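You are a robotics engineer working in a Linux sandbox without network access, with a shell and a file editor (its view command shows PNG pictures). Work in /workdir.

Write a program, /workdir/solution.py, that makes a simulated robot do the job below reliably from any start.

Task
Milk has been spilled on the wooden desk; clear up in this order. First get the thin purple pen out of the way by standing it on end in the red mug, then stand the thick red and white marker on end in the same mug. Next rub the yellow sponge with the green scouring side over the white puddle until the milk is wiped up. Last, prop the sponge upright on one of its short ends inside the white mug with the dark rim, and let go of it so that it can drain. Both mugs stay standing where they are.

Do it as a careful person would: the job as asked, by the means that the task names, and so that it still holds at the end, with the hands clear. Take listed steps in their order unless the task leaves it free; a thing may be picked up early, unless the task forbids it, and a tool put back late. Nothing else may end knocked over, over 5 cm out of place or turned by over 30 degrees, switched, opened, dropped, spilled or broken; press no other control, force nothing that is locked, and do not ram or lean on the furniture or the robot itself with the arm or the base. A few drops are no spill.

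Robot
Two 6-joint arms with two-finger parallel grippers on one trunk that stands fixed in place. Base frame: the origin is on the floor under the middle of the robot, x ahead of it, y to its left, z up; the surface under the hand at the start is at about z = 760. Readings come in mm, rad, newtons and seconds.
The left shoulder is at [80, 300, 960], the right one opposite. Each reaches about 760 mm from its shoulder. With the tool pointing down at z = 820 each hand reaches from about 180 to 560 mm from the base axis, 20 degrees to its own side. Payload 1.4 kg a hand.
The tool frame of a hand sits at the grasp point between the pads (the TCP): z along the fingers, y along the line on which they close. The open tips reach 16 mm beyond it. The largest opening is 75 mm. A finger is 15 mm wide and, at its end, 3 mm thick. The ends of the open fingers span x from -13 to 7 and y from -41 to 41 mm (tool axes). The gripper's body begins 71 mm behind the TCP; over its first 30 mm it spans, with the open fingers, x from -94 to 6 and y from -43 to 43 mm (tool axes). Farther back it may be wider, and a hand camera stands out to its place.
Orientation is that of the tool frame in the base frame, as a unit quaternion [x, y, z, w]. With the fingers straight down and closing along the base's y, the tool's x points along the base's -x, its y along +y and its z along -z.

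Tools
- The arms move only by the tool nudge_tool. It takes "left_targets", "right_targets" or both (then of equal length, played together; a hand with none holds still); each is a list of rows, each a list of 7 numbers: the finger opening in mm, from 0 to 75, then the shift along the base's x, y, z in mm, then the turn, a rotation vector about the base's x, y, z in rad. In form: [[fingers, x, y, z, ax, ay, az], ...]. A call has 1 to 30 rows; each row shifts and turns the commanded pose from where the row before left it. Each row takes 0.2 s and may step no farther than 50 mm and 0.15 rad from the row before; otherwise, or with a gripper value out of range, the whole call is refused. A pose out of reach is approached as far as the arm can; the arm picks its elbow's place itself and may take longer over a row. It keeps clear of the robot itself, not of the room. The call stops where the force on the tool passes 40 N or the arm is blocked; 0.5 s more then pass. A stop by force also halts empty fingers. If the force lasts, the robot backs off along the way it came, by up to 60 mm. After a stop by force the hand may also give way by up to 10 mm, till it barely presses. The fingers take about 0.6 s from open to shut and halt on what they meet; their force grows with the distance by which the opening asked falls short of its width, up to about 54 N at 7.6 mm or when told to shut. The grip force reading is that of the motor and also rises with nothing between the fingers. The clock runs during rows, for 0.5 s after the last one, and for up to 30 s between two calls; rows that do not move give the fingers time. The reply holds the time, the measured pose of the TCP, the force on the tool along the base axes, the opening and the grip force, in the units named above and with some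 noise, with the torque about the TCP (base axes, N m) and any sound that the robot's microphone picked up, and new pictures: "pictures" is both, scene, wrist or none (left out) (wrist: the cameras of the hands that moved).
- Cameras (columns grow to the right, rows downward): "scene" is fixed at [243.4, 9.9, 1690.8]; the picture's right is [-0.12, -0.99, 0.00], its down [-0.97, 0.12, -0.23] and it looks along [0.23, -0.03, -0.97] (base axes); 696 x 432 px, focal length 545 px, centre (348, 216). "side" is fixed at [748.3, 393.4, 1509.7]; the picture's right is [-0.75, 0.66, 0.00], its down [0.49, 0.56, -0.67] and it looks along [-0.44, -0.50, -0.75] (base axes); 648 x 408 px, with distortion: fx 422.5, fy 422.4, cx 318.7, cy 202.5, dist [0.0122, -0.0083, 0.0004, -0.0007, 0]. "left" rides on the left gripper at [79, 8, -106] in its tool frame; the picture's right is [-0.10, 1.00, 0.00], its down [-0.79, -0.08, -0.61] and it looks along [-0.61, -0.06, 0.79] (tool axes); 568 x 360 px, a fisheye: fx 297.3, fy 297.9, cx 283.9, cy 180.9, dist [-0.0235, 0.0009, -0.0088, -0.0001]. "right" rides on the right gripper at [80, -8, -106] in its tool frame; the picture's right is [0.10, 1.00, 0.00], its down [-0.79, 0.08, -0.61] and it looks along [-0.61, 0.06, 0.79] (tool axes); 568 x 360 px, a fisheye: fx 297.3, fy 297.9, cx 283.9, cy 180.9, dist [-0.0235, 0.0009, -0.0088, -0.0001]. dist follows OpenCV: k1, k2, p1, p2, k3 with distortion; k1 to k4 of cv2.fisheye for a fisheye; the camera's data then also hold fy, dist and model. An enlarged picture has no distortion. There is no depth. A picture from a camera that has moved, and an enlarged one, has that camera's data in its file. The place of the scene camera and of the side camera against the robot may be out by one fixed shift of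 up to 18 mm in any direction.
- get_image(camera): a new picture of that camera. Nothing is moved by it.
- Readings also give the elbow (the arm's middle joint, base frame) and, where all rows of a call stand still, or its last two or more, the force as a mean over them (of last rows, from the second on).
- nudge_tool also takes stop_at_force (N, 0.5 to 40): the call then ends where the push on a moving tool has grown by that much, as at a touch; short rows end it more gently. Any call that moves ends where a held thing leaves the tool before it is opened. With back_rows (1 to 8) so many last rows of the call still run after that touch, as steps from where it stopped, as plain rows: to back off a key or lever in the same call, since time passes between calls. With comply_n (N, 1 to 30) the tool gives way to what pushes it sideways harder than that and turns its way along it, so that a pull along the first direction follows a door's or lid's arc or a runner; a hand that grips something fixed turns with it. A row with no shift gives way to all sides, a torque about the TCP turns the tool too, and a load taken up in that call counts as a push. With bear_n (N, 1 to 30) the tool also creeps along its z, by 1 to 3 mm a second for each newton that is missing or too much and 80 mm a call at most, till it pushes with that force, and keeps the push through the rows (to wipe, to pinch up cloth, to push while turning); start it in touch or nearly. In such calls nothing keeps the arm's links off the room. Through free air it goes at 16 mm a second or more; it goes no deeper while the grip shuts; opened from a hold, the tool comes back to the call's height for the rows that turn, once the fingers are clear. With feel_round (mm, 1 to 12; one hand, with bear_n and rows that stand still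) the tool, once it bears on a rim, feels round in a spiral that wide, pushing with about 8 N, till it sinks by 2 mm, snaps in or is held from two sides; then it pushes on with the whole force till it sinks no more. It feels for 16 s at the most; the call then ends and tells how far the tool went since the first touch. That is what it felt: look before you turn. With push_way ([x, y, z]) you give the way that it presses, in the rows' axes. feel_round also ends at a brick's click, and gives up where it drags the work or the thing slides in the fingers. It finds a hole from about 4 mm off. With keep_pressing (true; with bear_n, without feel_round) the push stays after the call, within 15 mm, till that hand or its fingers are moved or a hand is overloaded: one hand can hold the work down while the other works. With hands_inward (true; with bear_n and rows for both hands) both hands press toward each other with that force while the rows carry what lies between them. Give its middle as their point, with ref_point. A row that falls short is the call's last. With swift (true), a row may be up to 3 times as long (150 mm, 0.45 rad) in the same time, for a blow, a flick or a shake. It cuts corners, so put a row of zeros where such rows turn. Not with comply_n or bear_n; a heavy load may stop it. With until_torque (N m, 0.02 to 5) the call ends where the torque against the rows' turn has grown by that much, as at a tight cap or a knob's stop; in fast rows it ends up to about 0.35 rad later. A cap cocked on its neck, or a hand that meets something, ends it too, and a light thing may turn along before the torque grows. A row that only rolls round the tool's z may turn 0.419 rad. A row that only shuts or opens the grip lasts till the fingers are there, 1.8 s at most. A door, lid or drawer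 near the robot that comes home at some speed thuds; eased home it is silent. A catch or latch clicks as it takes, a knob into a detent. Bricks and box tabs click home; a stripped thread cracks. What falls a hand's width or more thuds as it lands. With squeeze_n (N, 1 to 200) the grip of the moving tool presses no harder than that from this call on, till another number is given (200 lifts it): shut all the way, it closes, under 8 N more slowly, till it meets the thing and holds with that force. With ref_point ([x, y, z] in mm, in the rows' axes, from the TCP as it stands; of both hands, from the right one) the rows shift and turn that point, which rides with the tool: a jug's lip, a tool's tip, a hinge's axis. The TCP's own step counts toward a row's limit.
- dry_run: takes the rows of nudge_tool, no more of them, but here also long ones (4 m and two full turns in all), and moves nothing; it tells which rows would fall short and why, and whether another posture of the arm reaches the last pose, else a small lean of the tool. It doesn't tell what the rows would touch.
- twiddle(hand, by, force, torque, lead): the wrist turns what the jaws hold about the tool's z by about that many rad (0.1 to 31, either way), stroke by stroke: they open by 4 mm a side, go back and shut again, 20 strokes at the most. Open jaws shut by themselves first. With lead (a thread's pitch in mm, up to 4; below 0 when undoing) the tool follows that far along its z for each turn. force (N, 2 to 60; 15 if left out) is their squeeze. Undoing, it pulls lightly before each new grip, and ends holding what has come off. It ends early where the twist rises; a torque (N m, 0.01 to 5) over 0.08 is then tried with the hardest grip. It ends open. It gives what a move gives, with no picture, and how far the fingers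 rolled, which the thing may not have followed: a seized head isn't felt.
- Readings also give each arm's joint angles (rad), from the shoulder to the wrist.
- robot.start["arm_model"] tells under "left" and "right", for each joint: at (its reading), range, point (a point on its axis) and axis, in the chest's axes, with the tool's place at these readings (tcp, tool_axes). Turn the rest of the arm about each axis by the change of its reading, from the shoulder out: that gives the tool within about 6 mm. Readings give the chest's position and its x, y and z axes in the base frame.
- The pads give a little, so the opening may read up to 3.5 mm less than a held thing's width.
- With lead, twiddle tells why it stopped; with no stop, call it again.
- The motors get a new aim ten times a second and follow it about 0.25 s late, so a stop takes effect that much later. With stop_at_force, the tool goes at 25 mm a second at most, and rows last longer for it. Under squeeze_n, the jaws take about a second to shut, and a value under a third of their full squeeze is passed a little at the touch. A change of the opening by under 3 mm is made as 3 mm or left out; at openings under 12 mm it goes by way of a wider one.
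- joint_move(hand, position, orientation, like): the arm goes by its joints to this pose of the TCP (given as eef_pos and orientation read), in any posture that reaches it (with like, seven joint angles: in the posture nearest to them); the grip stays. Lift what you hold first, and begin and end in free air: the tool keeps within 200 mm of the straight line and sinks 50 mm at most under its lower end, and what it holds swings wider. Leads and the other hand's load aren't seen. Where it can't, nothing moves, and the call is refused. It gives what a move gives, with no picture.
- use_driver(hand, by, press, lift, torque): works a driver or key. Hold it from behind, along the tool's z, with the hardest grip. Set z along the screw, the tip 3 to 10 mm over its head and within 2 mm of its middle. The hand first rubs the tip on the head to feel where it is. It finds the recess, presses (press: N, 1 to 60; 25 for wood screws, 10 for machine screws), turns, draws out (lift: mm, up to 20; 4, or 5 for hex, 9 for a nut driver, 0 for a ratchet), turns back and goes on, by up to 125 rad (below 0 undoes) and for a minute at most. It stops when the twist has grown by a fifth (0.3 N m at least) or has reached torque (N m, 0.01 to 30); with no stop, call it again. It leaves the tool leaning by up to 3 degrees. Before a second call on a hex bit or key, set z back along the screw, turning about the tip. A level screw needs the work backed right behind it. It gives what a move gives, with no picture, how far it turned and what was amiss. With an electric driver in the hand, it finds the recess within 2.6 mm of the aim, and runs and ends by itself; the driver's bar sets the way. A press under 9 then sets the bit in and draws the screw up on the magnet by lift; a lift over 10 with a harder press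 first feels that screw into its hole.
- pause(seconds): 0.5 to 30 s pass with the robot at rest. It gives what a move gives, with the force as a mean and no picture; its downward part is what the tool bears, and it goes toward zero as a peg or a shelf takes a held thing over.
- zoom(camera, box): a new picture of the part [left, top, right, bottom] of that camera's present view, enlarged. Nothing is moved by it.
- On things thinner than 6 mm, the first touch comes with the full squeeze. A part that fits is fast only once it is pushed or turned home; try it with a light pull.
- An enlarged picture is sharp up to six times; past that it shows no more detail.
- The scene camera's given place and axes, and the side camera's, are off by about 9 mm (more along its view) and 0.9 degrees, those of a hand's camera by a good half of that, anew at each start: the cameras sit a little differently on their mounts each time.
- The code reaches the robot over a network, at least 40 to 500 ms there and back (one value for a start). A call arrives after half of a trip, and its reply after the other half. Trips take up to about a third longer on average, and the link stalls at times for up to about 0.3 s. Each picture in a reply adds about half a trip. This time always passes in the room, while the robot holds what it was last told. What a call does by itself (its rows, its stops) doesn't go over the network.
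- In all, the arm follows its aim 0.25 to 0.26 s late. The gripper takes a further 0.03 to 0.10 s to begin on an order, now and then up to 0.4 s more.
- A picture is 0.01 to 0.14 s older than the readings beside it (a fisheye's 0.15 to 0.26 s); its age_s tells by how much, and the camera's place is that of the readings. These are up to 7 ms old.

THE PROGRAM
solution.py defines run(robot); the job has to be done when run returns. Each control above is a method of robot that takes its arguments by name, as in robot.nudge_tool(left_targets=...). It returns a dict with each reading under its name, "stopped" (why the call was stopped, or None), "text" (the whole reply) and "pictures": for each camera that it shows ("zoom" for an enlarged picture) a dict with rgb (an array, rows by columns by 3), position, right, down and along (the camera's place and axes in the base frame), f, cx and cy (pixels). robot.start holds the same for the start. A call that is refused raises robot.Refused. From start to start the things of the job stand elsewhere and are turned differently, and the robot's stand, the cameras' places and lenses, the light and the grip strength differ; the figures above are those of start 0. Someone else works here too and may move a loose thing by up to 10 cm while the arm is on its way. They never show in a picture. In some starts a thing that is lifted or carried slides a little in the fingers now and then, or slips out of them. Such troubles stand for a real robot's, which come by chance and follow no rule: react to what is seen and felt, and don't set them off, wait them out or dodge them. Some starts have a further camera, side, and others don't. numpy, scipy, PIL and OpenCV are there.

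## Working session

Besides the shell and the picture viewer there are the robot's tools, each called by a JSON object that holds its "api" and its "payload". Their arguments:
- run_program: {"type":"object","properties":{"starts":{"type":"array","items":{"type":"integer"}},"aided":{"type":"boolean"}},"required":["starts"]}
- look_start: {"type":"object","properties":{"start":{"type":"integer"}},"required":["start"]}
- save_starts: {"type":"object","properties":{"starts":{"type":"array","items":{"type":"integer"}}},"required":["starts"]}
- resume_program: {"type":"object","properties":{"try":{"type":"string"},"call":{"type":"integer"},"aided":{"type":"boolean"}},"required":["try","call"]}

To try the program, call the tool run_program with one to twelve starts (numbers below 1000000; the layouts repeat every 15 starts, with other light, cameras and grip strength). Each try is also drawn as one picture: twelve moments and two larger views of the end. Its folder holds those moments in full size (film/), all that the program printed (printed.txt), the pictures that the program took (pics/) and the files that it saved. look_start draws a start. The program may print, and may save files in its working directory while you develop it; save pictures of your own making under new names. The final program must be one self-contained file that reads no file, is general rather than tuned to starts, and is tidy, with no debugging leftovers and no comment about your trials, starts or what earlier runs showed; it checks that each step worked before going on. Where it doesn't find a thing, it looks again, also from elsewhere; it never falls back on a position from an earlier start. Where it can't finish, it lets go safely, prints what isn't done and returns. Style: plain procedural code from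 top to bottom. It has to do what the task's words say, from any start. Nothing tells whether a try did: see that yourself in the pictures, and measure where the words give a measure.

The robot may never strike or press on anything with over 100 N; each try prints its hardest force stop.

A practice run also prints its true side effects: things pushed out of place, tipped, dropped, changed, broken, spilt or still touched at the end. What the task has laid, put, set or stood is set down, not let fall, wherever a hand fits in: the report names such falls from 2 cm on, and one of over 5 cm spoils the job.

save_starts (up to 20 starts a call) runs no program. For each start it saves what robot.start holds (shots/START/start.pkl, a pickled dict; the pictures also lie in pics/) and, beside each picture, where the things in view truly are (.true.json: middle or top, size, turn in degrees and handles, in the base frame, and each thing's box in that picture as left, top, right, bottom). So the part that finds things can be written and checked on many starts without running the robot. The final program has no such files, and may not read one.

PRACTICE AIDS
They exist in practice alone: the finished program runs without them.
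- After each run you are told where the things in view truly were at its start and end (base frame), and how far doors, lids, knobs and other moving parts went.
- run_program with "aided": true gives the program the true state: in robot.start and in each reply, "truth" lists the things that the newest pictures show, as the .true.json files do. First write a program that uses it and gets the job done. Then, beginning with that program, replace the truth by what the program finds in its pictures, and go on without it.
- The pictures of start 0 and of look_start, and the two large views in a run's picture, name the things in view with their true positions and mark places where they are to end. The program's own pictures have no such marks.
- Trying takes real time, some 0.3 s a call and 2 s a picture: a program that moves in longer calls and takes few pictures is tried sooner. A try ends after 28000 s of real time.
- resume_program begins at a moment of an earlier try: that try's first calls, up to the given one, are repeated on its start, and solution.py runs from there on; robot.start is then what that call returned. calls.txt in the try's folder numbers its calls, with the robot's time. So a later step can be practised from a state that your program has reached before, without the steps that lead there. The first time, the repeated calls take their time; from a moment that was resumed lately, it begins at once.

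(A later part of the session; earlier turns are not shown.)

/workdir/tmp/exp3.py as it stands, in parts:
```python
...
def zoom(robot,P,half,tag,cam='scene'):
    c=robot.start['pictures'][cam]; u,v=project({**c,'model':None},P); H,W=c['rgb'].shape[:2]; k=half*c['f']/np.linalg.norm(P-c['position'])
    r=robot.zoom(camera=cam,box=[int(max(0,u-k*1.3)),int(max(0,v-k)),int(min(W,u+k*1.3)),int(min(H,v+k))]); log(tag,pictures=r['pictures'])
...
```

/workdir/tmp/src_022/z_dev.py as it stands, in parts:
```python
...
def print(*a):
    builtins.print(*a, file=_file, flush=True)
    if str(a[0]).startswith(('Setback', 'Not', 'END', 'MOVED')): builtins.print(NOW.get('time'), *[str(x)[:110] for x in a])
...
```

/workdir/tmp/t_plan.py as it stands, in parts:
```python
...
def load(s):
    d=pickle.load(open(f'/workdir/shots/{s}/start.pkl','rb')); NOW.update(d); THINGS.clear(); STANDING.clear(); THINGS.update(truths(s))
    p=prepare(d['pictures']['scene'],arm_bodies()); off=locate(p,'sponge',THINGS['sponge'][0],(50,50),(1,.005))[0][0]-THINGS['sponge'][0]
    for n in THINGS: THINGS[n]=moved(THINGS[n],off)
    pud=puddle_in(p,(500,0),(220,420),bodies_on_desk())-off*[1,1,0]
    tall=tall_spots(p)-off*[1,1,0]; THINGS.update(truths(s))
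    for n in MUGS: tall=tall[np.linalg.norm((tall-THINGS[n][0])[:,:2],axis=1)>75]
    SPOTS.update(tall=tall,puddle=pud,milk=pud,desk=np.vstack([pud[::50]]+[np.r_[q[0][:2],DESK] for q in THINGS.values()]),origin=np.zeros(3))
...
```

```bash
cd /workdir; sed -n 1010,1530p solution.py
```

```text
DESK_SPAN = (200, 450)
FIXED_DOUBTS = (1, 0.005)


def arm_bodies():
    bodies = []
    for hand in SIDE:
        links, pose = arm_chain(hand, np.delete(NOW[hand + "_joint angles"], 2))
        bodies += [np.vstack([box(a - 45, a + 45), box(b - 45, b + 45)]) for a, b in zip(links, links[1:])]
        bodies += [placed(pose, piece + 12 * np.sign(piece - piece.mean(0))) for piece in hand_pieces(75)]
    return bodies


def fixed_picture(robot, camera, centre, span):
    """An enlarged picture, from a fixed camera, of the desk around a place."""
    view = robot.start["pictures"][camera]
    size = view["rgb"].shape[1::-1]
    reach = np.array([*span, 30])
    pixels = project(view, box(centre - reach, centre + reach))
    low = np.clip(pixels.min(0), 0, np.subtract(size, 60))
    high = np.clip(pixels.max(0), low + 60, size)
    reply = robot.zoom(camera=camera, box=[int(value) for value in (*low, *high)])
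    return prepare(reply["pictures"]["zoom"], arm_bodies())


def hand_picture(robot, hand):
    NOW.update(robot.get_image(camera=hand))
    picture, pose = NOW["pictures"][hand], tool(hand)
    picture = {**picture, **{axis: LEVEL[hand] @ picture[axis] for axis in ("right", "down", "along")}}
    picture["position"] = pose[0] + LEVEL[hand] @ (picture["position"] - pose[0]) + pose[1] @ CAMERA_SHIFT[hand]
    pieces = finger_pieces(NOW[hand + "_opening"]) + [box((-94, -43, -80), (6, 43, -64))]
    return prepare(picture, [placed(pose, piece) for piece in pieces])


def desk_views(robot):
    """Pictures of the desk, first from the fixed cameras, then from the hands; each with its doubts."""
    for camera in ("scene", "side"):
        if camera in robot.start["pictures"]:
            yield fixed_picture(robot, camera, DESK_MIDDLE + 30 * Z, DESK_SPAN), FIXED_DOUBTS
    for hand, side in SIDE.items():
        for x, y, azimuth in ((430, 250, 0), (450, 250, -1.3), (410, 90, -0.6)):
            travel(robot, hand, (np.array([x, y * side, DESK + 195]), attitude(azimuth * side, 0.05)))
            yield hand_picture(robot, hand), (8, 0.04)
        park(robot, hand)


def bodies_on_desk():
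    return [body for name, pose in THINGS.items() for body in body_of(name, pose)]


def look_into_mug(robot, mug_name):
    """Takes a close look at a mug for its handle and for what stands in it."""
    picture = fixed_picture(robot, "scene", THINGS[mug_name][0], (85, 85))
    mug, quality = locate(picture, mug_name, THINGS[mug_name][0], (30, 30), FIXED_DOUBTS, THINGS[mug_name])
    THINGS[mug_name] = mug = with_handle(picture, mug_name, mug if quality > 0.4 else THINGS[mug_name])
    for name in HOME:
        if HOME[name] == mug_name and name not in THINGS:
            pose, shown = standing_sponge(picture, mug) if name == "sponge" else standing_rod(picture, name, mug)
            if shown > (0.45 if name == "sponge" else 0.8):
                STANDING[name] = pose
            elif name in SEEN_IN_MUG:
                STANDING[name] = moved(SEEN_IN_MUG[name], mug[0])


def sponge_in(picture, doubts, flat_fit):
    """The name and pose under which the sponge shows on the desk: lying flat, or upset by a fall or a knock."""
    fits = {"sponge": flat_fit}
    for name in UPSET if flat_fit[1] < 0.75 else ():
        fits[name] = locate(picture, name, DESK_MIDDLE + HEIGHT[name] * Z, DESK_SPAN, doubts)
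    fits = {name: fit for name, fit in fits.items() if fit[1] > 0.58 and stands_out(picture, name, fit[0])}
    return {name: fits[name][0] for name in sorted(fits, key=lambda name: fits[name][1])[-1:]}


def survey(robot):
    """Parks the hands and finds everything anew; what one camera doesn't show is sought with the next."""
    for hand in SIDE:
        park(robot, hand)
    SPOTS.update({kind: points - SPOTS["origin"] for kind, points in SPOTS.items()})
    looked_into = set()
    THINGS.clear()
    STANDING.clear()
    for count, (picture, doubts) in enumerate(desk_views(robot)):
        sought = [name for name in (*HOME, *MUGS) if not any(known.startswith(name) for known in (*THINGS, *STANDING))]
        fits = {name: locate(picture, name, DESK_MIDDLE + HEIGHT[name] * Z, DESK_SPAN, doubts) for name in sought}
        for name, (pose, quality) in fits.items():
            if quality > (0.42 if name in MUGS else 0.75) and (name != "sponge" or stands_out(picture, name, pose)):
                THINGS[name] = pose
        if count == 0:
            SPOTS["tall"] = tall_spots(picture)
        for mug_name in set(MUGS) & set(THINGS) - looked_into:
            look_into_mug(robot, mug_name)
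            looked_into.add(mug_name)
        for name in set(fits) - {*THINGS, *STANDING, *MUGS}:
            if name == "sponge":
                THINGS.update(sponge_in(picture, doubts, fits[name]))
            elif fits[name][1] > 0.5:
                THINGS[name] = fits[name][0]
        if not len(SPOTS["puddle"]):
            puddle = puddle_in(picture, (500, 0), (220, 420), bodies_on_desk())
            if puddle is not None:
                SPOTS["puddle"] = SPOTS["milk"] = puddle
        if len(THINGS) + len(STANDING) == len(HOME) + len(MUGS) and len(SPOTS["puddle"]):
            break
    for hand in SIDE:
        park(robot, hand)
    places = [np.r_[pose[0][:2], DESK] for pose in THINGS.values()]
    SPOTS["desk"] = np.vstack([SPOTS["desk"], SPOTS["puddle"][::50], *places])
    for name in set(MUGS) & set(THINGS):
        SPOTS["tall"] = SPOTS["tall"][np.linalg.norm((SPOTS["tall"] - THINGS[name][0])[:, :2], axis=1) > 75]


def look_at_milk(robot):
    picture = fixed_picture(robot, "scene", SPOTS["puddle"].mean(0), (110, 110))
    SPOTS["milk"] = milk_left(picture, SPOTS["puddle"], bodies_on_desk())


def check_neighbours(robot, wanted, close_view=None):
    """Notes where someone has moved one of the other things; what the arm hides is sought in a hand's picture."""
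    picture = fixed_picture(robot, "scene", DESK_MIDDLE + 30 * Z, DESK_SPAN)
    for name in [name for name in THINGS if name != wanted]:
        view, before, least = picture, moved(THINGS[name], -SPOTS["origin"]), 6
        in_plain_view, sure = hidden_share(view, name, before) < 0.2, 0.55 if name in MUGS else 0.7
        if refine(view, name, before, before, [3, 3, 1, 0.01, 0.01, 0.05])[1] > 0.3:
            continue
        pose, quality = locate(view, name, before[0], (110, 110), FIXED_DOUBTS, before)
        if quality < sure and close_view:
            view, before, least = close_view, THINGS[name], 32
            pose, quality = locate(view, name, before[0], (110, 110), (8, 0.04), before)
        shift = (pose[0] - before[0]) * [1, 1, 0]
        found = quality > sure and hidden_share(view, name, pose) < 0.45
        if found and (np.linalg.norm(shift) > least or in_plain_view):
            shift_thing(name, shift)
            turn = with_handle(view, name, pose, before[1][:, 0])[1] if name in MUGS else levelling(pose) @ pose[1]
            THINGS[name] = THINGS[name][0], turn
        elif name in MUGS and in_plain_view and quality < 0.3:
            raise Setback(f"the {name} has been moved")


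def shift_thing(name, shift):
    THINGS[name] = moved(THINGS[name], shift)
    STANDING.update({other: moved(pose, shift) for other, pose in STANDING.items() if HOME[other] == name})


def track(picture, hand, name, span, leeway, tilt_doubt):
    """Finds a thing anew in a hand's picture. Tells whether it was "unseen", "there" or has "moved".

    The tilt that a mug or the sponge seems to have is the hand's own, and corrects its readings.
    A shift within the leeway is taken for the cameras' disagreement, and all known places follow it.
    """
    expected = THINGS[name]
    pose, quality = locate(picture, name, expected[0], (span, span), (8, tilt_doubt), expected)
    if quality < 0.45:
        return "unseen"
    turn, point = levelling(pose), AIM[hand][0]
    if name not in RODS and tilt_doubt > 0.01 and quality > 0.6 and np.linalg.norm(rotvec(turn @ LEVEL[hand])) < 0.2:
        LEVEL[hand], AIM[hand] = turn @ LEVEL[hand], (point, turn @ AIM[hand][1])
        pose = point + turn @ (pose[0] - point), turn @ pose[1]
    shift = pose[0] - expected[0]
    there = np.linalg.norm(shift[:2]) < leeway
    for other in THINGS if there else [name]:
        shift_thing(other, shift)
    if there:
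        SPOTS.update({kind: points + shift for kind, points in SPOTS.items()})
    if name not in MUGS:
        THINGS[name] = pose[0], levelling(pose) @ pose[1]
    return "there" if there else "moved"


def seat_in_fingers(picture, pose, name, hold, seen_before):
    """How a held thing sits in the fingers: as seen before while its near end stays put, else as it fits best."""
    shape = name if name in RODS else "pinched sponge" if hold[1][2, 2] < 0 else "pinched sponge, yellow up"
    points, normals, offsets, strength = edges(picture, shape, compose(pose, hold), 8)
    distance = np.linalg.norm(points - picture["position"], axis=1)
    near = (distance < distance.min(initial=200) + 15) & (np.abs(normals[:, 1]) > 0.5)
    if seen_before and near.sum() > 3 and np.mean((np.abs(offsets[near]) <= 1.5) & (strength[near] > 0.15)) > 0.6:
        return hold
    spread = [4, 1, 4, 0.02, 0.1, 0.02] if name in RODS else [4, 0.5, 4, 0.04, 0.1, 0.04]
    best = 0.0, hold
    for pitch, slide in [(0, 0), (0, -12), (0, 12)] + [(0.14 * step, 0) for step in (-5, -4, -3, -2, -1, 1, 2, 3)]:
        turn = rot(pitch * Y)
        start = compose(pose, compose((slide * hold[1][:, 0] + PINCH - turn @ PINCH, turn), hold))
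        fit, quality = refine(picture, shape, start, start, spread, pose[1])
        seat = compose(invert(pose), fit)
        change = np.linalg.norm(seat[0] - hold[0]) + 30 * np.linalg.norm(rotvec(seat[1] @ hold[1].T))
        score = quality * (len(edges(picture, shape, fit, 3)[0]) + 6) * np.exp(-change / 90)
        if quality > 0.35 and score > best[0]:
            best = score, seat
    return best[1]


def look_at_load(robot, hand, seen_before=True):
    """Checks that the hand still holds its load and sees how it sits; gives the picture with the load blanked."""
    picture, pose = hand_picture(robot, hand), tool(hand)
    name, hold = HELD[hand]
    if not holds(hand):
        raise Setback(f"the {name} is not in the fingers")
    HELD[hand] = name, seat_in_fingers(picture, pose, name, hold, seen_before)
    hiding = shadow(picture, body_of(name, compose(pose, HELD[hand][1])), 3)
    return {**picture, "hidden": np.maximum(picture["hidden"], hiding)}


def hangs_on_finger(picture, hand, left):
    """Whether the sponge has gone from the pose in which it was left, and shows right at an open fingertip."""
    pose, quality = refine(picture, "sponge", left, left, [8, 8, 8, 0.15, 0.15, 0.15])
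    if quality > 0.55 and np.linalg.norm(pose[0] - left[0]) < 25:
        return False
    inside = NOW[hand + "_opening"] / 2 - 3
    points = [placed(tool(hand), [[x, side * inside, z] for x, z in ((2, 12), (-4, 6), (-10, 0))]) for side in (-1, 1)]
    return sample(picture["foam"], project(picture, points)).mean(1).max() > 0.6


# ---------------------------------------------------------------- the steps of the job

def look_at_thing(robot, hand, name, span, leeway, tilt_doubt):
    found = track(hand_picture(robot, hand), hand, name, span, leeway, tilt_doubt)
    if found != "there":
        raise Setback(f"the {name} is {found}")


def miss_of(hand, goal):
    """The way from the hand to a goal: forward, sideways and up."""
    return (goal[0] - tool(hand)[0]) @ rot(bearing(np.cross(goal[1][:, 1], Z)) * Z)


def come_over(robot, hand, name, style, heights, tolerance):
    """Steers the hand to these heights over its grip, looking at each, until it is in line at the last."""
    for height in heights:
        steer(robot, hand, moved(grip_on(name, THINGS[name], style), height * Z))
        if np.linalg.norm(tool(hand)[0] - AIM[hand][0]) > 19:
            raise Setback(f"the hand is held up on its way to the {name}")
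        look_at_thing(robot, hand, name, 30, 25, 0.05)
        forward, sideways, up = miss_of(hand, grip_on(name, THINGS[name], style))
        if -up < heights[-1] + 12 and abs(sideways) < tolerance and abs(forward) < 5:
            break


def straddle_rod(robot, hand, name, style):
    """Sets the open fingers on the desk on both sides of a rod; a rolled hand sinks further as they close in."""
    come_over(robot, hand, name, style, (58, 24, 24), 4)
    raised = abs(style[2]) * (OPEN[name] - WIDTH[name]) / 2
    steer(robot, hand, moved(grip_on(name, THINGS[name], style), (11 + raised) * Z), 12)
    touch_down(robot, hand, 2)
    if raised:
        set_fingers(robot, hand, WIDTH[name] + 7)
        glide(robot, hand, moved(AIM[hand], -raised * Z))


def straddle_sponge(robot, hand, style):
    """Brings the open fingers down on both sides of the sponge, which leaves them little room."""
    come_over(robot, hand, "sponge", style, (68,), 2)
    for _ in range(3):
        come_over(robot, hand, "sponge", style, (38, 38, 38, 38), 1.5)
        for height in (17, 0):
            steer(robot, hand, moved(grip_on("sponge", THINGS["sponge"], style), height * Z), 12)
            look_at_thing(robot, hand, "sponge", 0, 12, 0.01)
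            _, sideways, up = miss_of(hand, grip_on("sponge", THINGS["sponge"], style))
            if abs(sideways) > 6.5:
                break
            if -up < 7:
                return
        glide(robot, hand, moved(AIM[hand], 45 * Z))
    raise Setback("the fingers don't come down beside the sponge")


def pick_up(robot, name, hand, style):
    """Comes down on a lying thing in stages, looking at each, takes it and lifts it."""
    FAILED.append((name, hand, style[0]))
    travel(robot, hand, first_look(hand, name, style), OPEN[name])
    look_at_thing(robot, hand, name, 70, 45, 0.06)
    body = hand_balls(hand, grip_on(name, THINGS[name], style), OPEN[name])
    needed = min(room(body, obstacles(name)) - 4, 25)
    check_neighbours(robot, name, hand_picture(robot, hand))
    if room(body, obstacles(name)) < needed:
        raise Setback(f"there is no room for the hand at the {name}")
    grip = grip_on(name, THINGS[name], style)
    glide(robot, hand, moved(grip, (placed(AIM[hand], FINGERTIP) - placed(grip, FINGERTIP)) * Z))
    if name in RODS:
        straddle_rod(robot, hand, name, style)
    else:
        straddle_sponge(robot, hand, style)
    HELD[hand] = name, hold_for(name, THINGS.pop(name), style)
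    set_fingers(robot, hand, 0 if name in RODS else 48 if style[3] < 25 else 42)
    if not holds(hand) or name in RODS and abs(NOW[hand + "_opening"] - WIDTH[name]) > 6:
        let_go(robot, hand)
        raise Setback(f"the fingers have missed the {name}")
    if gap(balls_of(name, compose(tool(hand), HELD[hand][1])), obstacles()) < 8:
        glide(robot, hand, moved(AIM[hand], 10 * Z), 10)
        glide(robot, hand, moved(AIM[hand], way_out(hand, tool(hand))), 10)
    rise(robot, hand, 110)
    look_at_load(robot, hand, seen_before=False)
    FAILED.pop()


def let_go(robot, hand):
    """Opens the fingers and draws them away, from the sponge along their length, so that no tip catches in it."""
    name, hold = HELD[hand]
    set_fingers(robot, hand, OPEN[name])
    del HELD[hand]
    start, left = AIM[hand], compose(tool(hand), hold)
    way = Z if name in RODS else -start[1][:, 2]
    for shake in (0, 8, 14):
        if shake:
            glide(robot, hand, start, 18)
            follow(robot, hand, [moved(start, shake * side * start[1][:, 1]) for side in (0, 1, -1, 1, -1, 0)])
        glide(robot, hand, moved(start, 10 * Z + 70 * way), 18)
        picture = hand_picture(robot, hand)
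        if name in RODS or not hangs_on_finger(picture, hand, left):
            break
    return picture


def lay_down(robot, hand):
    """Lays the held thing on a free spot of the desk and takes the hand off it."""
    travel(robot, hand, moved(best_rest(hand, *HELD[hand]), 85 * Z))
    look_at_load(robot, hand)
    steer(robot, hand, moved(best_rest(hand, *HELD[hand]), 8 * Z))
    touch_down(robot, hand, 2)
    let_go(robot, hand)


def plan_placing(hand):
    name, hold = HELD[hand]
    danger, placing = best_placing(hand, name, hold)
    if danger > 2 or release_height(hand, name, hold, placing) > MUG_FLOOR + 25 - HEIGHT[HOME[name]]:
        raise Setback(f"the {name} can't be stood up from this grip")
    return placing


def come_to_mug(robot, hand):
    """Brings the held thing upright to just over its mug's opening; gives the placing."""
    name = HELD[hand][0]
    mug_name = HOME[name]
    for _ in range(4):
        first = plan_placing(hand)
        travel(robot, hand, lookout_pose(hand, *HELD[hand], first))
        found = track(look_at_load(robot, hand), hand, mug_name, 130, 45, 0.08)
        if found == "unseen":
            raise Setback(f"the {mug_name} is unseen")
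        check_neighbours(robot, mug_name, look_at_load(robot, hand))
        placing = plan_placing(hand)
        if np.cos(placing[0] - first[0]) < 0.85:
            placing = first
        for stage, height in enumerate((50, 14, 10, 10, 10, 10)):
            foot = foot_of(*HELD[hand])[0]
            goal = pose_at_mug(*HELD[hand], placing, height)
            miss = np.linalg.norm((placed(goal, foot) - placed(tool(hand), foot))[:2])
            if found == "moved":
                break
            if stage > 1 and miss < (4 if name in RODS else 2.5) or stage == 5 and miss < 6:
                return placing
            steer(robot, hand, goal, 20, foot)
            found = track(look_at_load(robot, hand), hand, mug_name, 110, 25, 0.01)
        if stage > 1:
            glide(robot, hand, moved(AIM[hand], 40 * placing[1]))
    raise Setback(f"the {name} doesn't come to lie over the {mug_name}")


def stand_in_mug(robot, hand):
    """Lowers the held thing into its mug, lets go of it there and looks whether it stands."""
    name = HELD[hand][0]
    mug_name = HOME[name]
    placing, free = come_to_mug(robot, hand), True
    FAILED.append((mug_name, hand, placing[0]))
    for stage in range(3):
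        foot = foot_of(*HELD[hand])[0]
        now = placed(tool(hand), foot)
        heights = now[2] - THINGS[mug_name][0][2], release_height(hand, *HELD[hand], placing) if stage else -18
        on_course, target = (placed(pose_at_mug(*HELD[hand], placing, height), foot) for height in heights)
        if stage == 2 and (target[2] > now[2] - 3 or not free):
            break
        free = sink(robot, hand, target - on_course + np.clip(on_course - now, -3, 3), foot)
        blocked = not free and placed(tool(hand), foot)[2] > target[2] + (15 if stage else 0)
        found = track(look_at_load(robot, hand), hand, mug_name, 30, 18, 0.01)
        off = np.linalg.norm((placed(tool(hand), foot_of(*HELD[hand])[0]) - THINGS[mug_name][0])[:2])
        if blocked or found == "moved" or off > 38:
            raise Setback(f"the {name} has not gone into the {mug_name}")
    FAILED.pop()
    picture = let_go(robot, hand)
    track(picture, hand, mug_name, 30, 25, 0.01)
    mug = THINGS[mug_name]
    STANDING[name], shown = standing_rod(picture, name, mug) if name in RODS else standing_sponge(picture, mug)
    if name in RODS and shown > 0.45:
        SEEN_IN_MUG[name] = moved(STANDING[name], -mug[0])


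def wipe(robot, hand):
    """Sets the held sponge on the milk and rubs it round in loops, as wide as the neighbours allow.

    Where the sponge clings to the desk and lags behind the hand's command, the hand presses less.
    """
    _, aside, yaw = best_stroke(hand, *HELD[hand])
    travel(robot, hand, moved(resting_pose(*HELD[hand], SPOTS["milk"].mean(0) + aside, yaw), 85 * Z))
    check_neighbours(robot, "sponge", look_at_load(robot, hand))
    middle, fixed = resting_pose(*HELD[hand], SPOTS["milk"].mean(0) + aside, yaw), obstacles()
    margin = min(room(hand_balls(hand, middle, OPENING[hand], HELD[hand]), fixed) / 2, 12)
    if margin < 0:
        raise Setback("there is no room for the hand at the milk")
    steer(robot, hand, moved(middle, 8 * Z))
    touch_down(robot, hand, 7)
    level = AIM[hand][0][2] - middle[0][2]
    for count, widest in enumerate((15, 25, 35, 42, 42, 42, 42, 42, 42, 30, 0)):
        path, before = [AIM[hand]], tool(hand)[0]
        for angle in yaw + np.pi * (count + 0.5 + np.arange(1, 9) / 8):
            for radius in np.linspace(widest, 0, 12):
                pose = moved(middle, radius * heading(angle))
                if slack(hand, pose) > 0.05 and room(hand_balls(hand, pose, OPENING[hand], HELD[hand]), fixed) > margin:
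                    break
            path += line_path(path[-1], moved(pose, level * Z), 22)[1:]
        follow(robot, hand, path)
        lag = (np.linalg.norm(path[-1][0] - path[0][0]) - np.linalg.norm(tool(hand)[0] - before)) / 2
        level += np.clip((lag - 12) / 4, 0, 3)
    rise(robot, hand, 100)
    look_at_load(robot, hand)


def tip_over(robot, name):
    """Lays an upset sponge flat again with a sideways push of the open fingers."""
    danger, hand, style, way = best_push(name)
    if danger > TOO_RISKY:
        raise Setback(f"there is no way to the {name}")
    FAILED.append((name, hand, style[0]))
    travel(robot, hand, moved(grip_on(name, THINGS[name], style), 100 * Z), 75)
    look_at_thing(robot, hand, name, 70, 45, 0.06)
    come_over(robot, hand, name, style, (50, 50), 8)
    steer(robot, hand, grip_on(name, THINGS[name], style))
    glide(robot, hand, moved(AIM[hand], PUSH * way), 10)
    rise(robot, hand, 160)
    FAILED.pop()


def attempt(robot, name):
    """One try at the next step with this thing; one that lies badly for that step is first laid elsewhere."""
    purpose = "wipe" if name == "sponge" and len(SPOTS["milk"]) else "stand"
    danger, hand, style = best_grip(name, purpose)
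    if danger > 0.7 + 0.5 * SHIFTED.count(name):
        other = best_grip(name, "shift")
        if other[0] < danger - 0.2:
            purpose, (danger, hand, style) = "shift", other
            SHIFTED.append(name)
    if danger > TOO_RISKY:
        raise Setback(f"there is no way to take the {name}")
    pick_up(robot, name, hand, style)
    if purpose == "wipe":
        wipe(robot, hand)
    if purpose == "stand":
        stand_in_mug(robot, hand)
    else:
        lay_down(robot, hand)


def recover(robot):
    """Lays down what the hands still hold and parks them, out of harm's way."""
    for hand in SIDE:
        for _ in range(3):
            try:
                if hand in HELD and holds(hand):
                    lowest = balls_of(HELD[hand][0], compose(tool(hand), HELD[hand][1]))[:, 2].min()
                    glide(robot, hand, moved(AIM[hand], max(DESK + 130 - lowest, 0) * Z))
                    lay_down(robot, hand)
                HELD.pop(hand, None)
                park(robot, hand)
                break
            except (Setback, robot.Refused) as setback:
                print("Setback:", setback)


def get_ready(robot):
    """Parks the hands and finds where their cameras sit."""
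    NOW.update(robot.start)
    SPOTS.update({kind: np.zeros((0, 3)) for kind in ("tall", "puddle", "milk", "desk")}, origin=np.zeros(3))
    for hand in SIDE:
        AIM[hand], OPENING[hand] = tool(hand), 75
    recover(robot)
    for hand in SIDE:
        NOW.update(robot.get_image(camera=hand))
        pictures = [robot.start["pictures"][hand], NOW["pictures"][hand]]
        CAMERA_SHIFT[hand] = camera_shift(pictures, tool(hand), NOW[hand + "_opening"])


def left_to_do():
    """The steps that are not done, in their order, each with the thing that it needs."""
    steps = [("stand the pen in the red mug", "pen", "pen" in STANDING),
             ("stand the marker in the red mug", "marker", "marker" in STANDING),
             ("wipe up the milk", "sponge", len(SPOTS["puddle"]) and not len(SPOTS["milk"])),
             ("stand the sponge in the white mug", "sponge", "sponge" in STANDING)]
    return [(words, name) for words, name, done in steps if not done]


def run(robot):
    get_ready(robot)
    tries = []
    for _ in range(33):
        try:
            survey(robot)
            if tries[-1:] == ["wipe up the milk"] and len(SPOTS["puddle"]):
                look_at_milk(robot)
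            steps = left_to_do()
            if not steps or tries.count(steps[0][0]) >= 8:
                break
            words, name = steps[0]
            tries.append(words)
            upset = [known for known in THINGS if known in UPSET]
            if name == "sponge" and upset:
                tip_over(robot, upset[0])
            elif name in THINGS and HOME[name] in THINGS and (words != "wipe up the milk" or len(SPOTS["milk"])):
                attempt(robot, name)
            else:
                print("Not all that is needed can be found.")
                break
        except (Setback, robot.Refused) as setback:
            print("Setback:", setback)
            recover(robot)
    recover(robot)
    for words, _ in left_to_do():
        print("Not done:", words)
```

```bash
cd /workdir; cat src/z_dev.py; ls tmp | head -150; wc -l src/*
```

```text
# ---------------------------------------------------------------- development log
import pickle, sys, time
np.set_printoptions(precision=1, suppress=True, linewidth=200)
LOG, MOVES = [], []
import builtins
_file = open('log.txt', 'w')
def print(*a):
    builtins.print(*a, file=_file, flush=True)
    if str(a[0]).startswith(('Setback', 'Not', 'END', 'MOVED')): builtins.print(NOW.get('time'), *[str(x)[:110] for x in a])
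_run, _prepare, _locate, _look_at_load, _best_grip, _best_placing, _rod, _sponge, _handle, _milk, _survey = (
    run, prepare, locate, look_at_load, best_grip, best_placing, standing_rod, standing_sponge, with_handle, milk_left, survey)
def _where(depth=2):
    f, names = sys._getframe(depth), []
    while f and f.f_code.co_name != 'run':
        if f.f_code.co_name not in ('follow', 'call', 'attempt', '<lambda>'): names.append(f.f_code.co_name)
        f = f.f_back
    return '/'.join(names[::-1])
def prepare(picture, hiding=()):
    LOG.append({'picture': {**picture, 'rgb': cv2.imencode('.png', picture['rgb'])[1]}, 'hiding': list(hiding), 'fits': [], 'where': _where(),
                'now': {k: v for k, v in NOW.items() if k not in ('pictures', 'text', 'arm_model')}, 'held': dict(HELD), 'level': dict(LEVEL), 'things': dict(THINGS), 'standing': dict(STANDING), 'spots': dict(SPOTS)})
    return _prepare(picture, hiding)
def _note(kind, name, pose, q):
    LOG[-1]['fits'].append((kind, name, pose, q)); print(f'      [{len(LOG)-1}] {kind} {name} q={q:.2f}', pose[0], 'x', pose[1][:, 0].round(2).tolist())
def locate(picture, name, *a):
    r = _locate(picture, name, *a); _note('locate', name, *r); return r
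def standing_rod(picture, name, mug):
    r = _rod(picture, name, mug); _note('standing', name, *r); return r
def standing_sponge(picture, mug):
    r = _sponge(picture, mug); _note('standing', 'sponge', *r); return r
def with_handle(picture, name, pose, *a):
    r = _handle(picture, name, pose, *a); LOG[-1]['handle'] = r; print('      handle', name, round(np.degrees(bearing(r[1][:, 0])))); return r
def milk_left(picture, puddle, covering):
    r = _milk(picture, puddle, covering); LOG[-1]['milk'] = r; print('      milk left', len(r) * 2.25); return r
def look_at_load(robot, hand, **k):
    r = _look_at_load(robot, hand, **k); name, hold = HELD[hand]; pose = compose(tool(hand), hold)
    shape = name if name in RODS else "pinched sponge" if hold[1][2, 2] < 0 else "pinched sponge, yellow up"
    q = refine({**r, 'hidden': _prepare({**r}, LOG[-1]['hiding'])['hidden']}, shape, pose, pose, [.1, .1, .1, .001, .001, .001])[1]
    LOG[-1]['fits'].append(('held', shape, pose, q)); foot, way = foot_of(name, hold)
    print(f'      [{len(LOG)-1}] held {name} q={q:.2f}', hold[0], 'foot', foot, 'pitch', round(np.degrees(np.arctan2(-way[0], way[2])), 1)); return r
def best_grip(name, by_end):
    t = time.process_time(); r = _best_grip(name, by_end)
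    print('PLAN', name, by_end, round(r[0], 2), r[1], np.degrees(r[2][:3]), r[2][3:], 'cpu', round(time.process_time() - t, 1)); return r
def best_placing(hand, name, hold):
    r = _best_placing(hand, name, hold)
    if hand in HELD: print('SIDE', name, round(r[0], 2), r[1] and (round(np.degrees(r[1][0])), r[1][1].round(2).tolist(), r[1][2], 'release', release_height(hand, name, hold, r[1]) + HEIGHT[HOME[name]] - MUG_FLOOR))
    return r
_track, _hangs = track, hangs_on_finger
def track(picture, hand, name, span, leeway, tilt_doubt):
    r = _track(picture, hand, name, span, leeway, tilt_doubt); print('      track', r, THINGS[name][0], 'level', np.degrees(LEVEL[hand][2, :2])); return r
def hangs_on_finger(*a):
    r = _hangs(*a); print('      hangs', r); return r
_check = check_neighbours
def check_neighbours(*a):
    before = dict(THINGS); _check(*a)
    for n in THINGS:
        if np.linalg.norm(THINGS[n][0] - before[n][0]) > 0: print('MOVED', n, THINGS[n][0] - before[n][0])
def survey(robot):
    _survey(robot); print('SURVEY', NOW['time'], 'lying', list(THINGS), 'standing', list(STANDING), 'puddle', len(SPOTS['puddle']) * 4, SPOTS['puddle'].mean(0) if len(SPOTS['puddle']) else None)
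class _Robot:
    def __init__(self, robot): self.robot, self.start, self.Refused, self.count = robot, robot.start, robot.Refused, 0
    def __getattr__(self, name):
        def call(**k):
            r = getattr(self.robot, name)(**k); self.count += 1
            for h in SIDE:
                if h + '_targets' in k:
                    rows = np.array(k[h + '_targets']); path = sys._getframe(1).f_locals.get('path'); path = path[:31]; aim = path[-1]
                    t = np.array(r[h + '_eef_pos']), LEVEL[h] @ Rotation.from_quat(r[h + '_orientation']).as_matrix()
                    MOVES.append((h, path, r[h + '_joint angles'], t, _where(), dict(HELD)))
                    print(f"{self.count} t={r['time']} {h[0]} {_where()} n={len(rows)}", t[0], 'lag', t[0] - aim[0], np.degrees(rotvec(t[1] @ aim[1].T)), 'F', r[h + '_contact_force'], 'o', r[h + '_opening'], r[h + '_grip_force'], r['stopped'] or '', [l for l in r['text'].split('\n') if 'sound' in l.lower() or 'short' in l.lower()] or '')
            if r.get('truth'): print('         truth', [(t['name'], t['centre'], t.get('tilt')) for t in r['truth'] if t['name'] in ('pen', 'marker pen', 'sponge', 'mug', 'enamel mug')])
            return r
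        return call
def run(robot):
    wrapped = _Robot(robot)
    if 'scene' not in (robot.start.get('pictures') or {}):
        pics = {}
        for c in ('scene', 'side', 'left', 'right'):
            try: pics[c] = robot.get_image(camera=c)['pictures'][c]
            except robot.Refused: pass
        wrapped.start = {**robot.start, 'pictures': pics}
    try: _run(wrapped)
    finally: pickle.dump((LOG, MOVES), open('log.pkl', 'wb')); print('END')
base.py
build.sh
camlib.py
chains.py
cols.py
e1.py
e2.py
e20.py
e21.py
e22.py
e23.py
e24.py
e25.py
e26.py
e27.py
e28.py
e29.py
e3.py
e30.py
e31.py
e32.py
e4.py
e5.py
ed.py
ends022.png
exp1.py
exp2.py
exp3.py
final_022.py
grid.py
head.py
held.pkl
kin.py
kin0.py
lib.py
lm.py
log.txt
m.png
m1.png
m104.png
meas.py
mkheld.py
mont.py
moves.py
mugs.py
o1
o2
ov.png
ov.py
p.py
p104.png
p105.png
p108.png
probe_head.py
q.py
sheet.py
sheet0.png
sheet1.png
sheet2.png
sheet3.png
src_008
src_011
src_012
src_014
src_017
src_019
src_022
starts022.png
stress.py
sysid.py
t1.py
t10.py
t11.py
t12.py
t13.py
t14.py
t15.py
t16.py
t17.py
t18.py
t19.py
t2.py
t20.py
t21.py
t22.py
t23.py
t24.py
t3.py
t4.py
t5.py
t6.py
t7.py
t8.py
t9.py
t_plan.py
t_scene.py
v.py
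x_wipe.py
z_force.py
zs.py
   20 src/a_head.py
  105 src/b_geom.py
  106 src/c_shapes.py
  351 src/d_vision.py
  284 src/e_plan.py
  137 src/f_motion.py
  217 src/g_look.py
  306 src/h_job.py
   84 src/z_dev.py
 1610 total
```

```bash
cd /workdir; cat > tmp/sh.py <<'E'
import sys
from PIL import Image, ImageDraw
def sheet(names,fn,cols=4,w=480,h=304):
    rows=(len(names)+cols-1)//cols
    out=Image.new('RGB',(cols*w,rows*h))
    for i,n in enumerate(names):
        im=Image.open(n).convert('RGB'); im.thumbnail((w,h)); 
        d=ImageDraw.Draw(im); d.text((4,4),n.split('/')[1]+' '+n.split('/')[-1],fill=(0,255,255))
        out.paste(im,((i%cols)*w,(i//cols)*h))
    out.save(fn)
if __name__=='__main__':
    import glob
    run,cols=sys.argv[1],int(sys.argv[2])
    names=[glob.glob(f'runs/{run}/pics/{int(n):03d}_*.png')[0] for n in sys.argv[3:]]
    sheet(names,'tmp/m.png',cols,1800//cols,int(1800//cols*0.635))
E
python3 tmp/sh.py 023_start219 3 139 170 173 184 187 188 190 191 201; for n in 170 173 184; do python3 -c "
import json;j=json.load(open('runs/023_start219/pics/${n}_right.json'));print($n,j['position'])"; done
```

```text
170 [321.9, -158.0, 910.6]
173 [298.5, 18.3, 928.5]
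184 [265.8, 21.8, 897.8]
```

View /workdir/tmp/m.png

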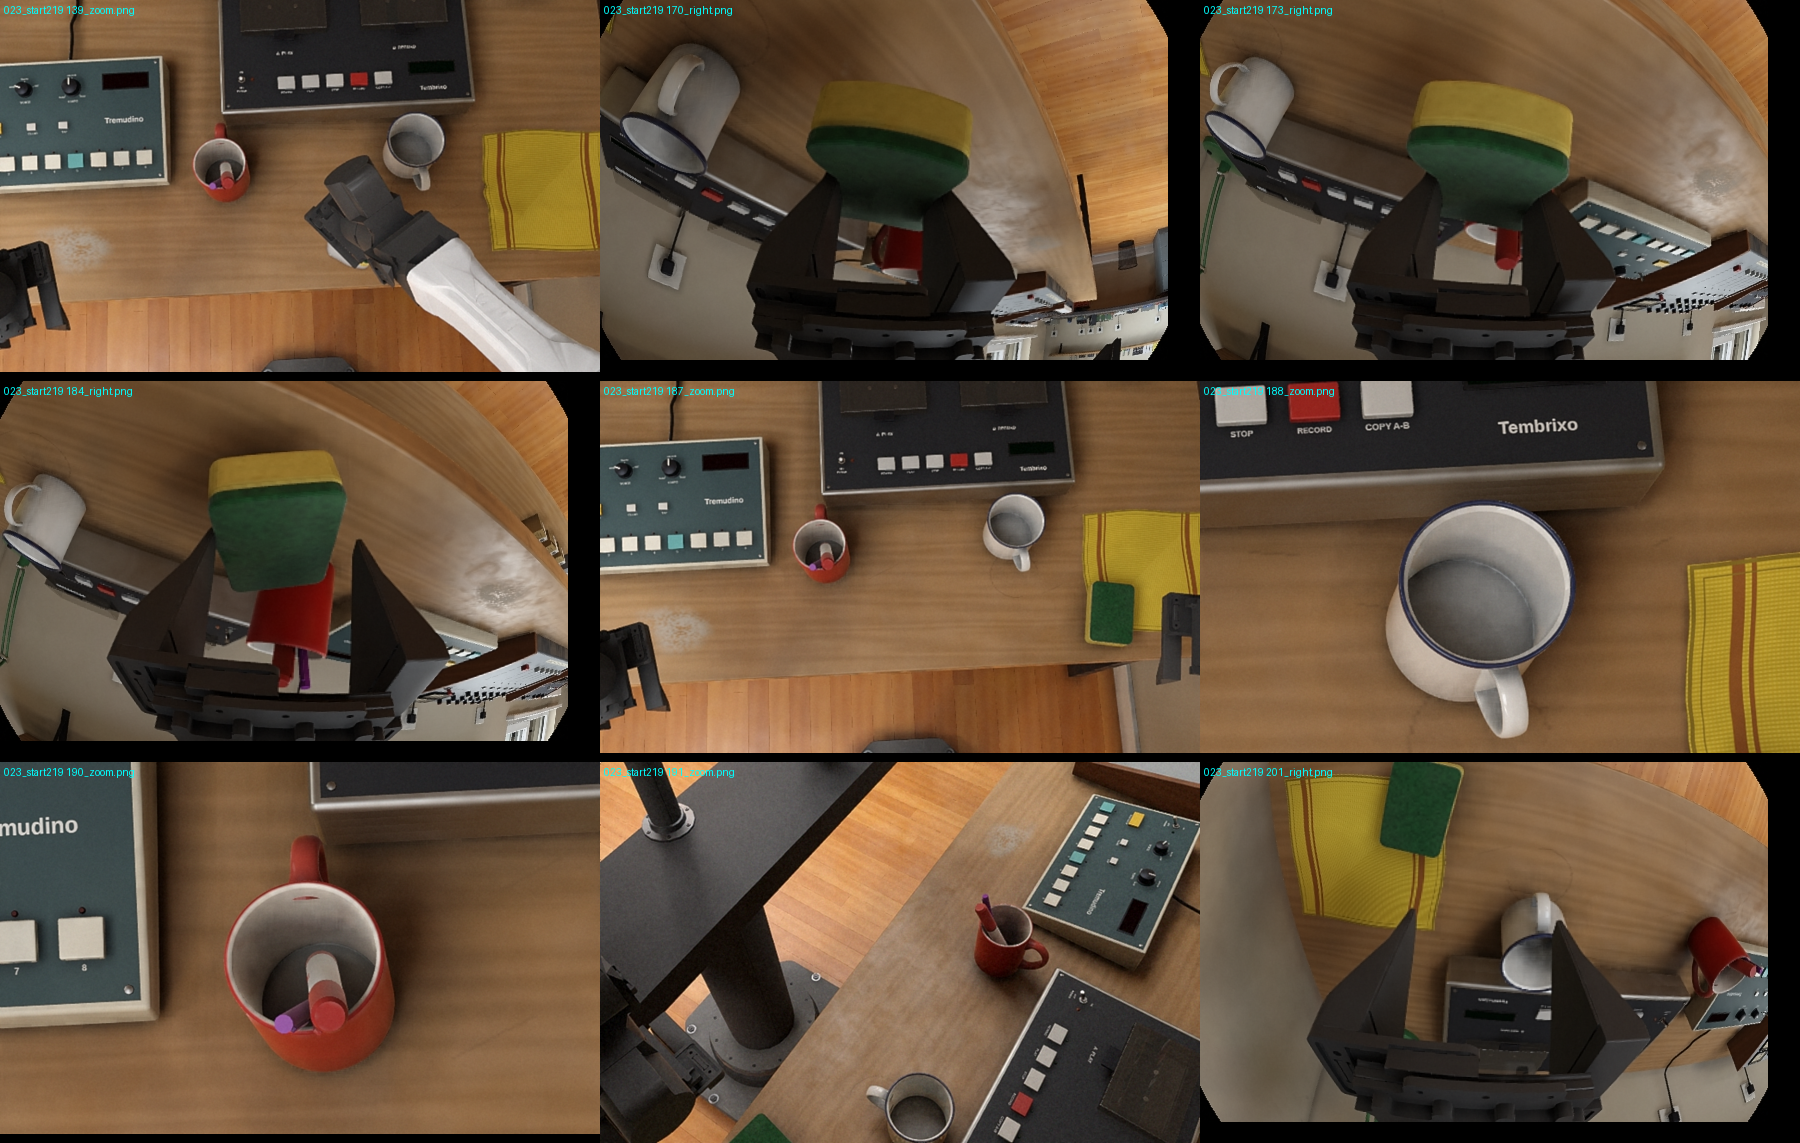

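```bash
cd /workdir; cp solution.py tmp/final_023_same_as_022.py; cat > solution.py <<'E'
import numpy as np, pickle
from scipy.spatial.transform import Rotation
def show(tag, r):
    t = [(t['name'], t['centre'], t.get('tilt'), t.get('turn'), t.get('size')) for t in (r.get('truth') or []) if t['name'] == 'sponge']
    print(tag, r.get('time'), r.get('right_eef_pos'), r.get('right_orientation'), r.get('right_opening'), r.get('right_grip_force'), r.get('right_contact_force'), t)
def look(robot, tag):
    r = robot.get_image(camera='right'); show(tag, r)
    for cam, box in (('scene', [230, 130, 430, 280]), ('side', [230, 110, 430, 260])):
        try: robot.zoom(camera=cam, box=box)
        except robot.Refused as e: print(e)
    return r
def run(robot):
    r = look(robot, 'before')
    print([t for t in r['truth'] if t['name'] == 'sponge'])
    robot.get_image(camera='side'); robot.get_image(camera='scene')
    robot.nudge_tool(right_targets=[[75, 0, 0, 0, 0, 0, 0]], squeeze_n=25)
    r = look(robot, 'opened')
    R = Rotation.from_quat(r['right_orientation']).as_matrix()
    step = (np.array([0, 0, 10]) - 70 * R[:, 2]) / 4
    for k in range(4):
        robot.nudge_tool(right_targets=[[75, *step.tolist(), 0, 0, 0]])
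        look(robot, f'back {k}')
E
ls runs/023_start219; sed -n 144,160p runs/023_start219/calls.txt
```

```text
calls.txt
film
film.png
pics
printed.txt
solution.py
144 182.3 s nudge_tool
145 182.4 s get_image
146 185.1 s nudge_tool
147 185.2 s get_image
148 187.3 s nudge_tool
149 188.7 s nudge_tool
150 190.1 s nudge_tool
151 191.5 s nudge_tool
152 192.9 s nudge_tool
153 194.3 s nudge_tool
154 195.3 s nudge_tool
155 196.8 s nudge_tool
156 198.6 s nudge_tool
157 198.7 s get_image
158 200.0 s nudge_tool
159 203.6 s nudge_tool
160 203.7 s zoom
```

{"api": "resume_program", "payload": {"try": "023_start219", "call": 154, "aided": true}}

```text
start 219: the program crashed; ended at 198 s after 9 calls; force stops 0; side effects: none; picture: runs/024_start219/film.png
truly, at the start (base frame, mm): pen middle [515.0, 43.0, 765.0], turned 3.0 degrees; mug middle [548.0, 120.0, 807.0], turned 0.0 degrees; marker pen middle [438.0, 250.0, 769.0], turned 134.0 degrees; sponge middle [540.0, -60.0, 776.0]; enamel mug middle [542.0, -180.0, 800.0], turned -170.0 degrees; dust cloth middle [487.0, -396.0, 761.0], its own corners [[383.0, -496.0, 761.0], [581.0, -500.0, 762.0], [585.0, -302.0, 762.0], [391.0, -297.0, 762.0]], 100% lying open; step six button middle [563.0, 316.0, 800.0], slid to -0.0 (shut 0.0, open 3.0); step seven button middle [563.0, 280.0, 800.0], slid to -0.0 (shut 0.0, open 3.0); step five button middle [563.0, 352.0, 800.0], slid to -0.0 (shut 0.0, open 3.0); step eight button middle [563.0, 244.0, 800.0], slid to -0.0 (shut 0.0, open 3.0); step four button middle [563.0, 388.0, 800.0], slid to -0.0 (shut 0.0, open 3.0); step three button middle [563.0, 424.0, 800.0], slid to -0.0 (shut 0.0, open 3.0); tap tempo button middle [619.0, 370.0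, 808.0], slid to -0.0 (shut 0.0, open 3.0); step two button middle [563.0, 460.0, 800.0], slid to -0.0 (shut 0.0, open 3.0); pattern clear button middle [619.0, 420.0, 808.0], slid to -0.0 (shut 0.0, open 3.0); drum machine middle [625.0, 370.0, 790.0], turned -90.0 degrees
truly, at the end (base frame, mm): pen middle [509.0, 122.0, 829.0], turned -11.0 degrees; mug middle [548.0, 120.0, 807.0], turned 0.0 degrees; marker pen middle [519.0, 113.0, 830.0], turned -164.0 degrees; sponge middle [422.0, 53.0, 776.0]; enamel mug middle [542.0, -180.0, 800.0], turned -170.0 degrees; step eight button middle [563.0, 244.0, 800.0], slid to -0.0 (shut 0.0, open 3.0); cassette rewind button middle [665.0, 15.0, 824.0], slid to -0.0 (shut 0.0, open 3.0); cassette play button middle [665.0, -23.0, 824.0], slid to -0.0 (shut 0.0, open 3.0); cassette deck switch middle [671.0, 85.0, 833.0], turned to 0.0 degrees (shut 0.0, open 36.0); cassette stop button middle [665.0, -61.0, 824.0], slid to -0.0 (shut 0.0, open 3.0); step seven button middle [563.0, 280.0, 800.0], slid to -0.0 (shut 0.0, open 3.0); cassette record button middle [665.0, -99.0, 824.0], slid to -0.0 (shut 0.0, open 3.0); step six button middle [563.0, 316.0, 800.0], slid to -0.0 (shut 0.0, open 3.0); cassette copy button middle [665.0, -137.0, 824.0], slid to -0.0 (shut 0.0, open 3.0); step five button middle [563.0, 352.0, 800.0], slid to -0.0 (shut 0.0, open 3.0); step four button middle [563.0, 388.0, 800.0], slid to -0.0 (shut 0.0, open 3.0)
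truly, parts that move: step six button slides from 0 (shut) to 3 (open) mm: -0 at the start, -0 to -0 on the way, -0 at the end; step seven button slides from 0 (shut) to 3 (open) mm: -0 at the start, -0 to -0 on the way, -0 at the end; step five button slides from 0 (shut) to 3 (open) mm: -0 at the start, -0 to -0 on the way, -0 at the end; step eight button slides from 0 (shut) to 3 (open) mm: -0 at the start, -0 to -0 on the way, -0 at the end; step four button slides from 0 (shut) to 3 (open) mm: -0 at the start, -0 to -0 on the way, -0 at the end; step three button slides from 0 (shut) to 3 (open) mm: -0 at the start, -0 to -0 on the way, -0 at the end; tap tempo button slides from 0 (shut) to 3 (open) mm: -0 at the start, -0 to -0 on the way, -0 at the end; step two button slides from 0 (shut) to 3 (open) mm: -0 at the start, -0 to -0 on the way, -0 at the end
before None None None None None None [('sponge', [419.0, 60.0, 776.0], None, None, None)]
[{'name': 'sponge', 'centre': [419.0, 60.0, 776.0], 'corners': [[453.0, 102.0, 789.0], [369.0, 77.0, 763.0], [387.0, 17.0, 764.0], [470.0, 43.0, 764.0]], 'top_z': 793.0}]
opened None None None None None None [('sponge', [422.0, 53.0, 776.0], None, None, None)]
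Traceback (most recent call last):
  File "solution.py", line 18, in run
    R = Rotation.from_quat(r['right_orientation']).as_matrix()
                           ~^^^^^^^^^^^^^^^^^^^^^
KeyError: 'right_orientation'
```

```bash
cd /workdir; cat > solution.py <<'E'
import numpy as np, pickle
from scipy.spatial.transform import Rotation
def show(tag, r):
    t = [(t['centre'], t.get('corners'), t.get('top_z')) for t in (r.get('truth') or []) if t['name'] == 'sponge']
    print(tag, r.get('time'), r.get('right_eef_pos'), r.get('right_orientation'), r.get('right_opening'), r.get('right_grip_force'), r.get('right_contact_force'), t)
def look(robot, tag, r):
    show(tag, {**r, **robot.get_image(camera='right')})
    for cam, box in (('scene', [270, 170, 410, 270]), ('side', [240, 110, 400, 230])):
        try: robot.zoom(camera=cam, box=box)
        except robot.Refused as e: print(e)
def run(robot):
    look(robot, 'before', robot.start)
    r = robot.nudge_tool(right_targets=[[75, 0, 0, 0, 0, 0, 0]], squeeze_n=25)
    look(robot, 'opened', r)
    R = Rotation.from_quat(r['right_orientation']).as_matrix()
    step = (np.array([0, 0, 10]) - 70 * R[:, 2]) / 4
    for k in range(4):
        r = robot.nudge_tool(right_targets=[[75, *step.tolist(), 0, 0, 0]])
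        look(robot, f'back {k}', r)
E
```

```text
(no output)
```

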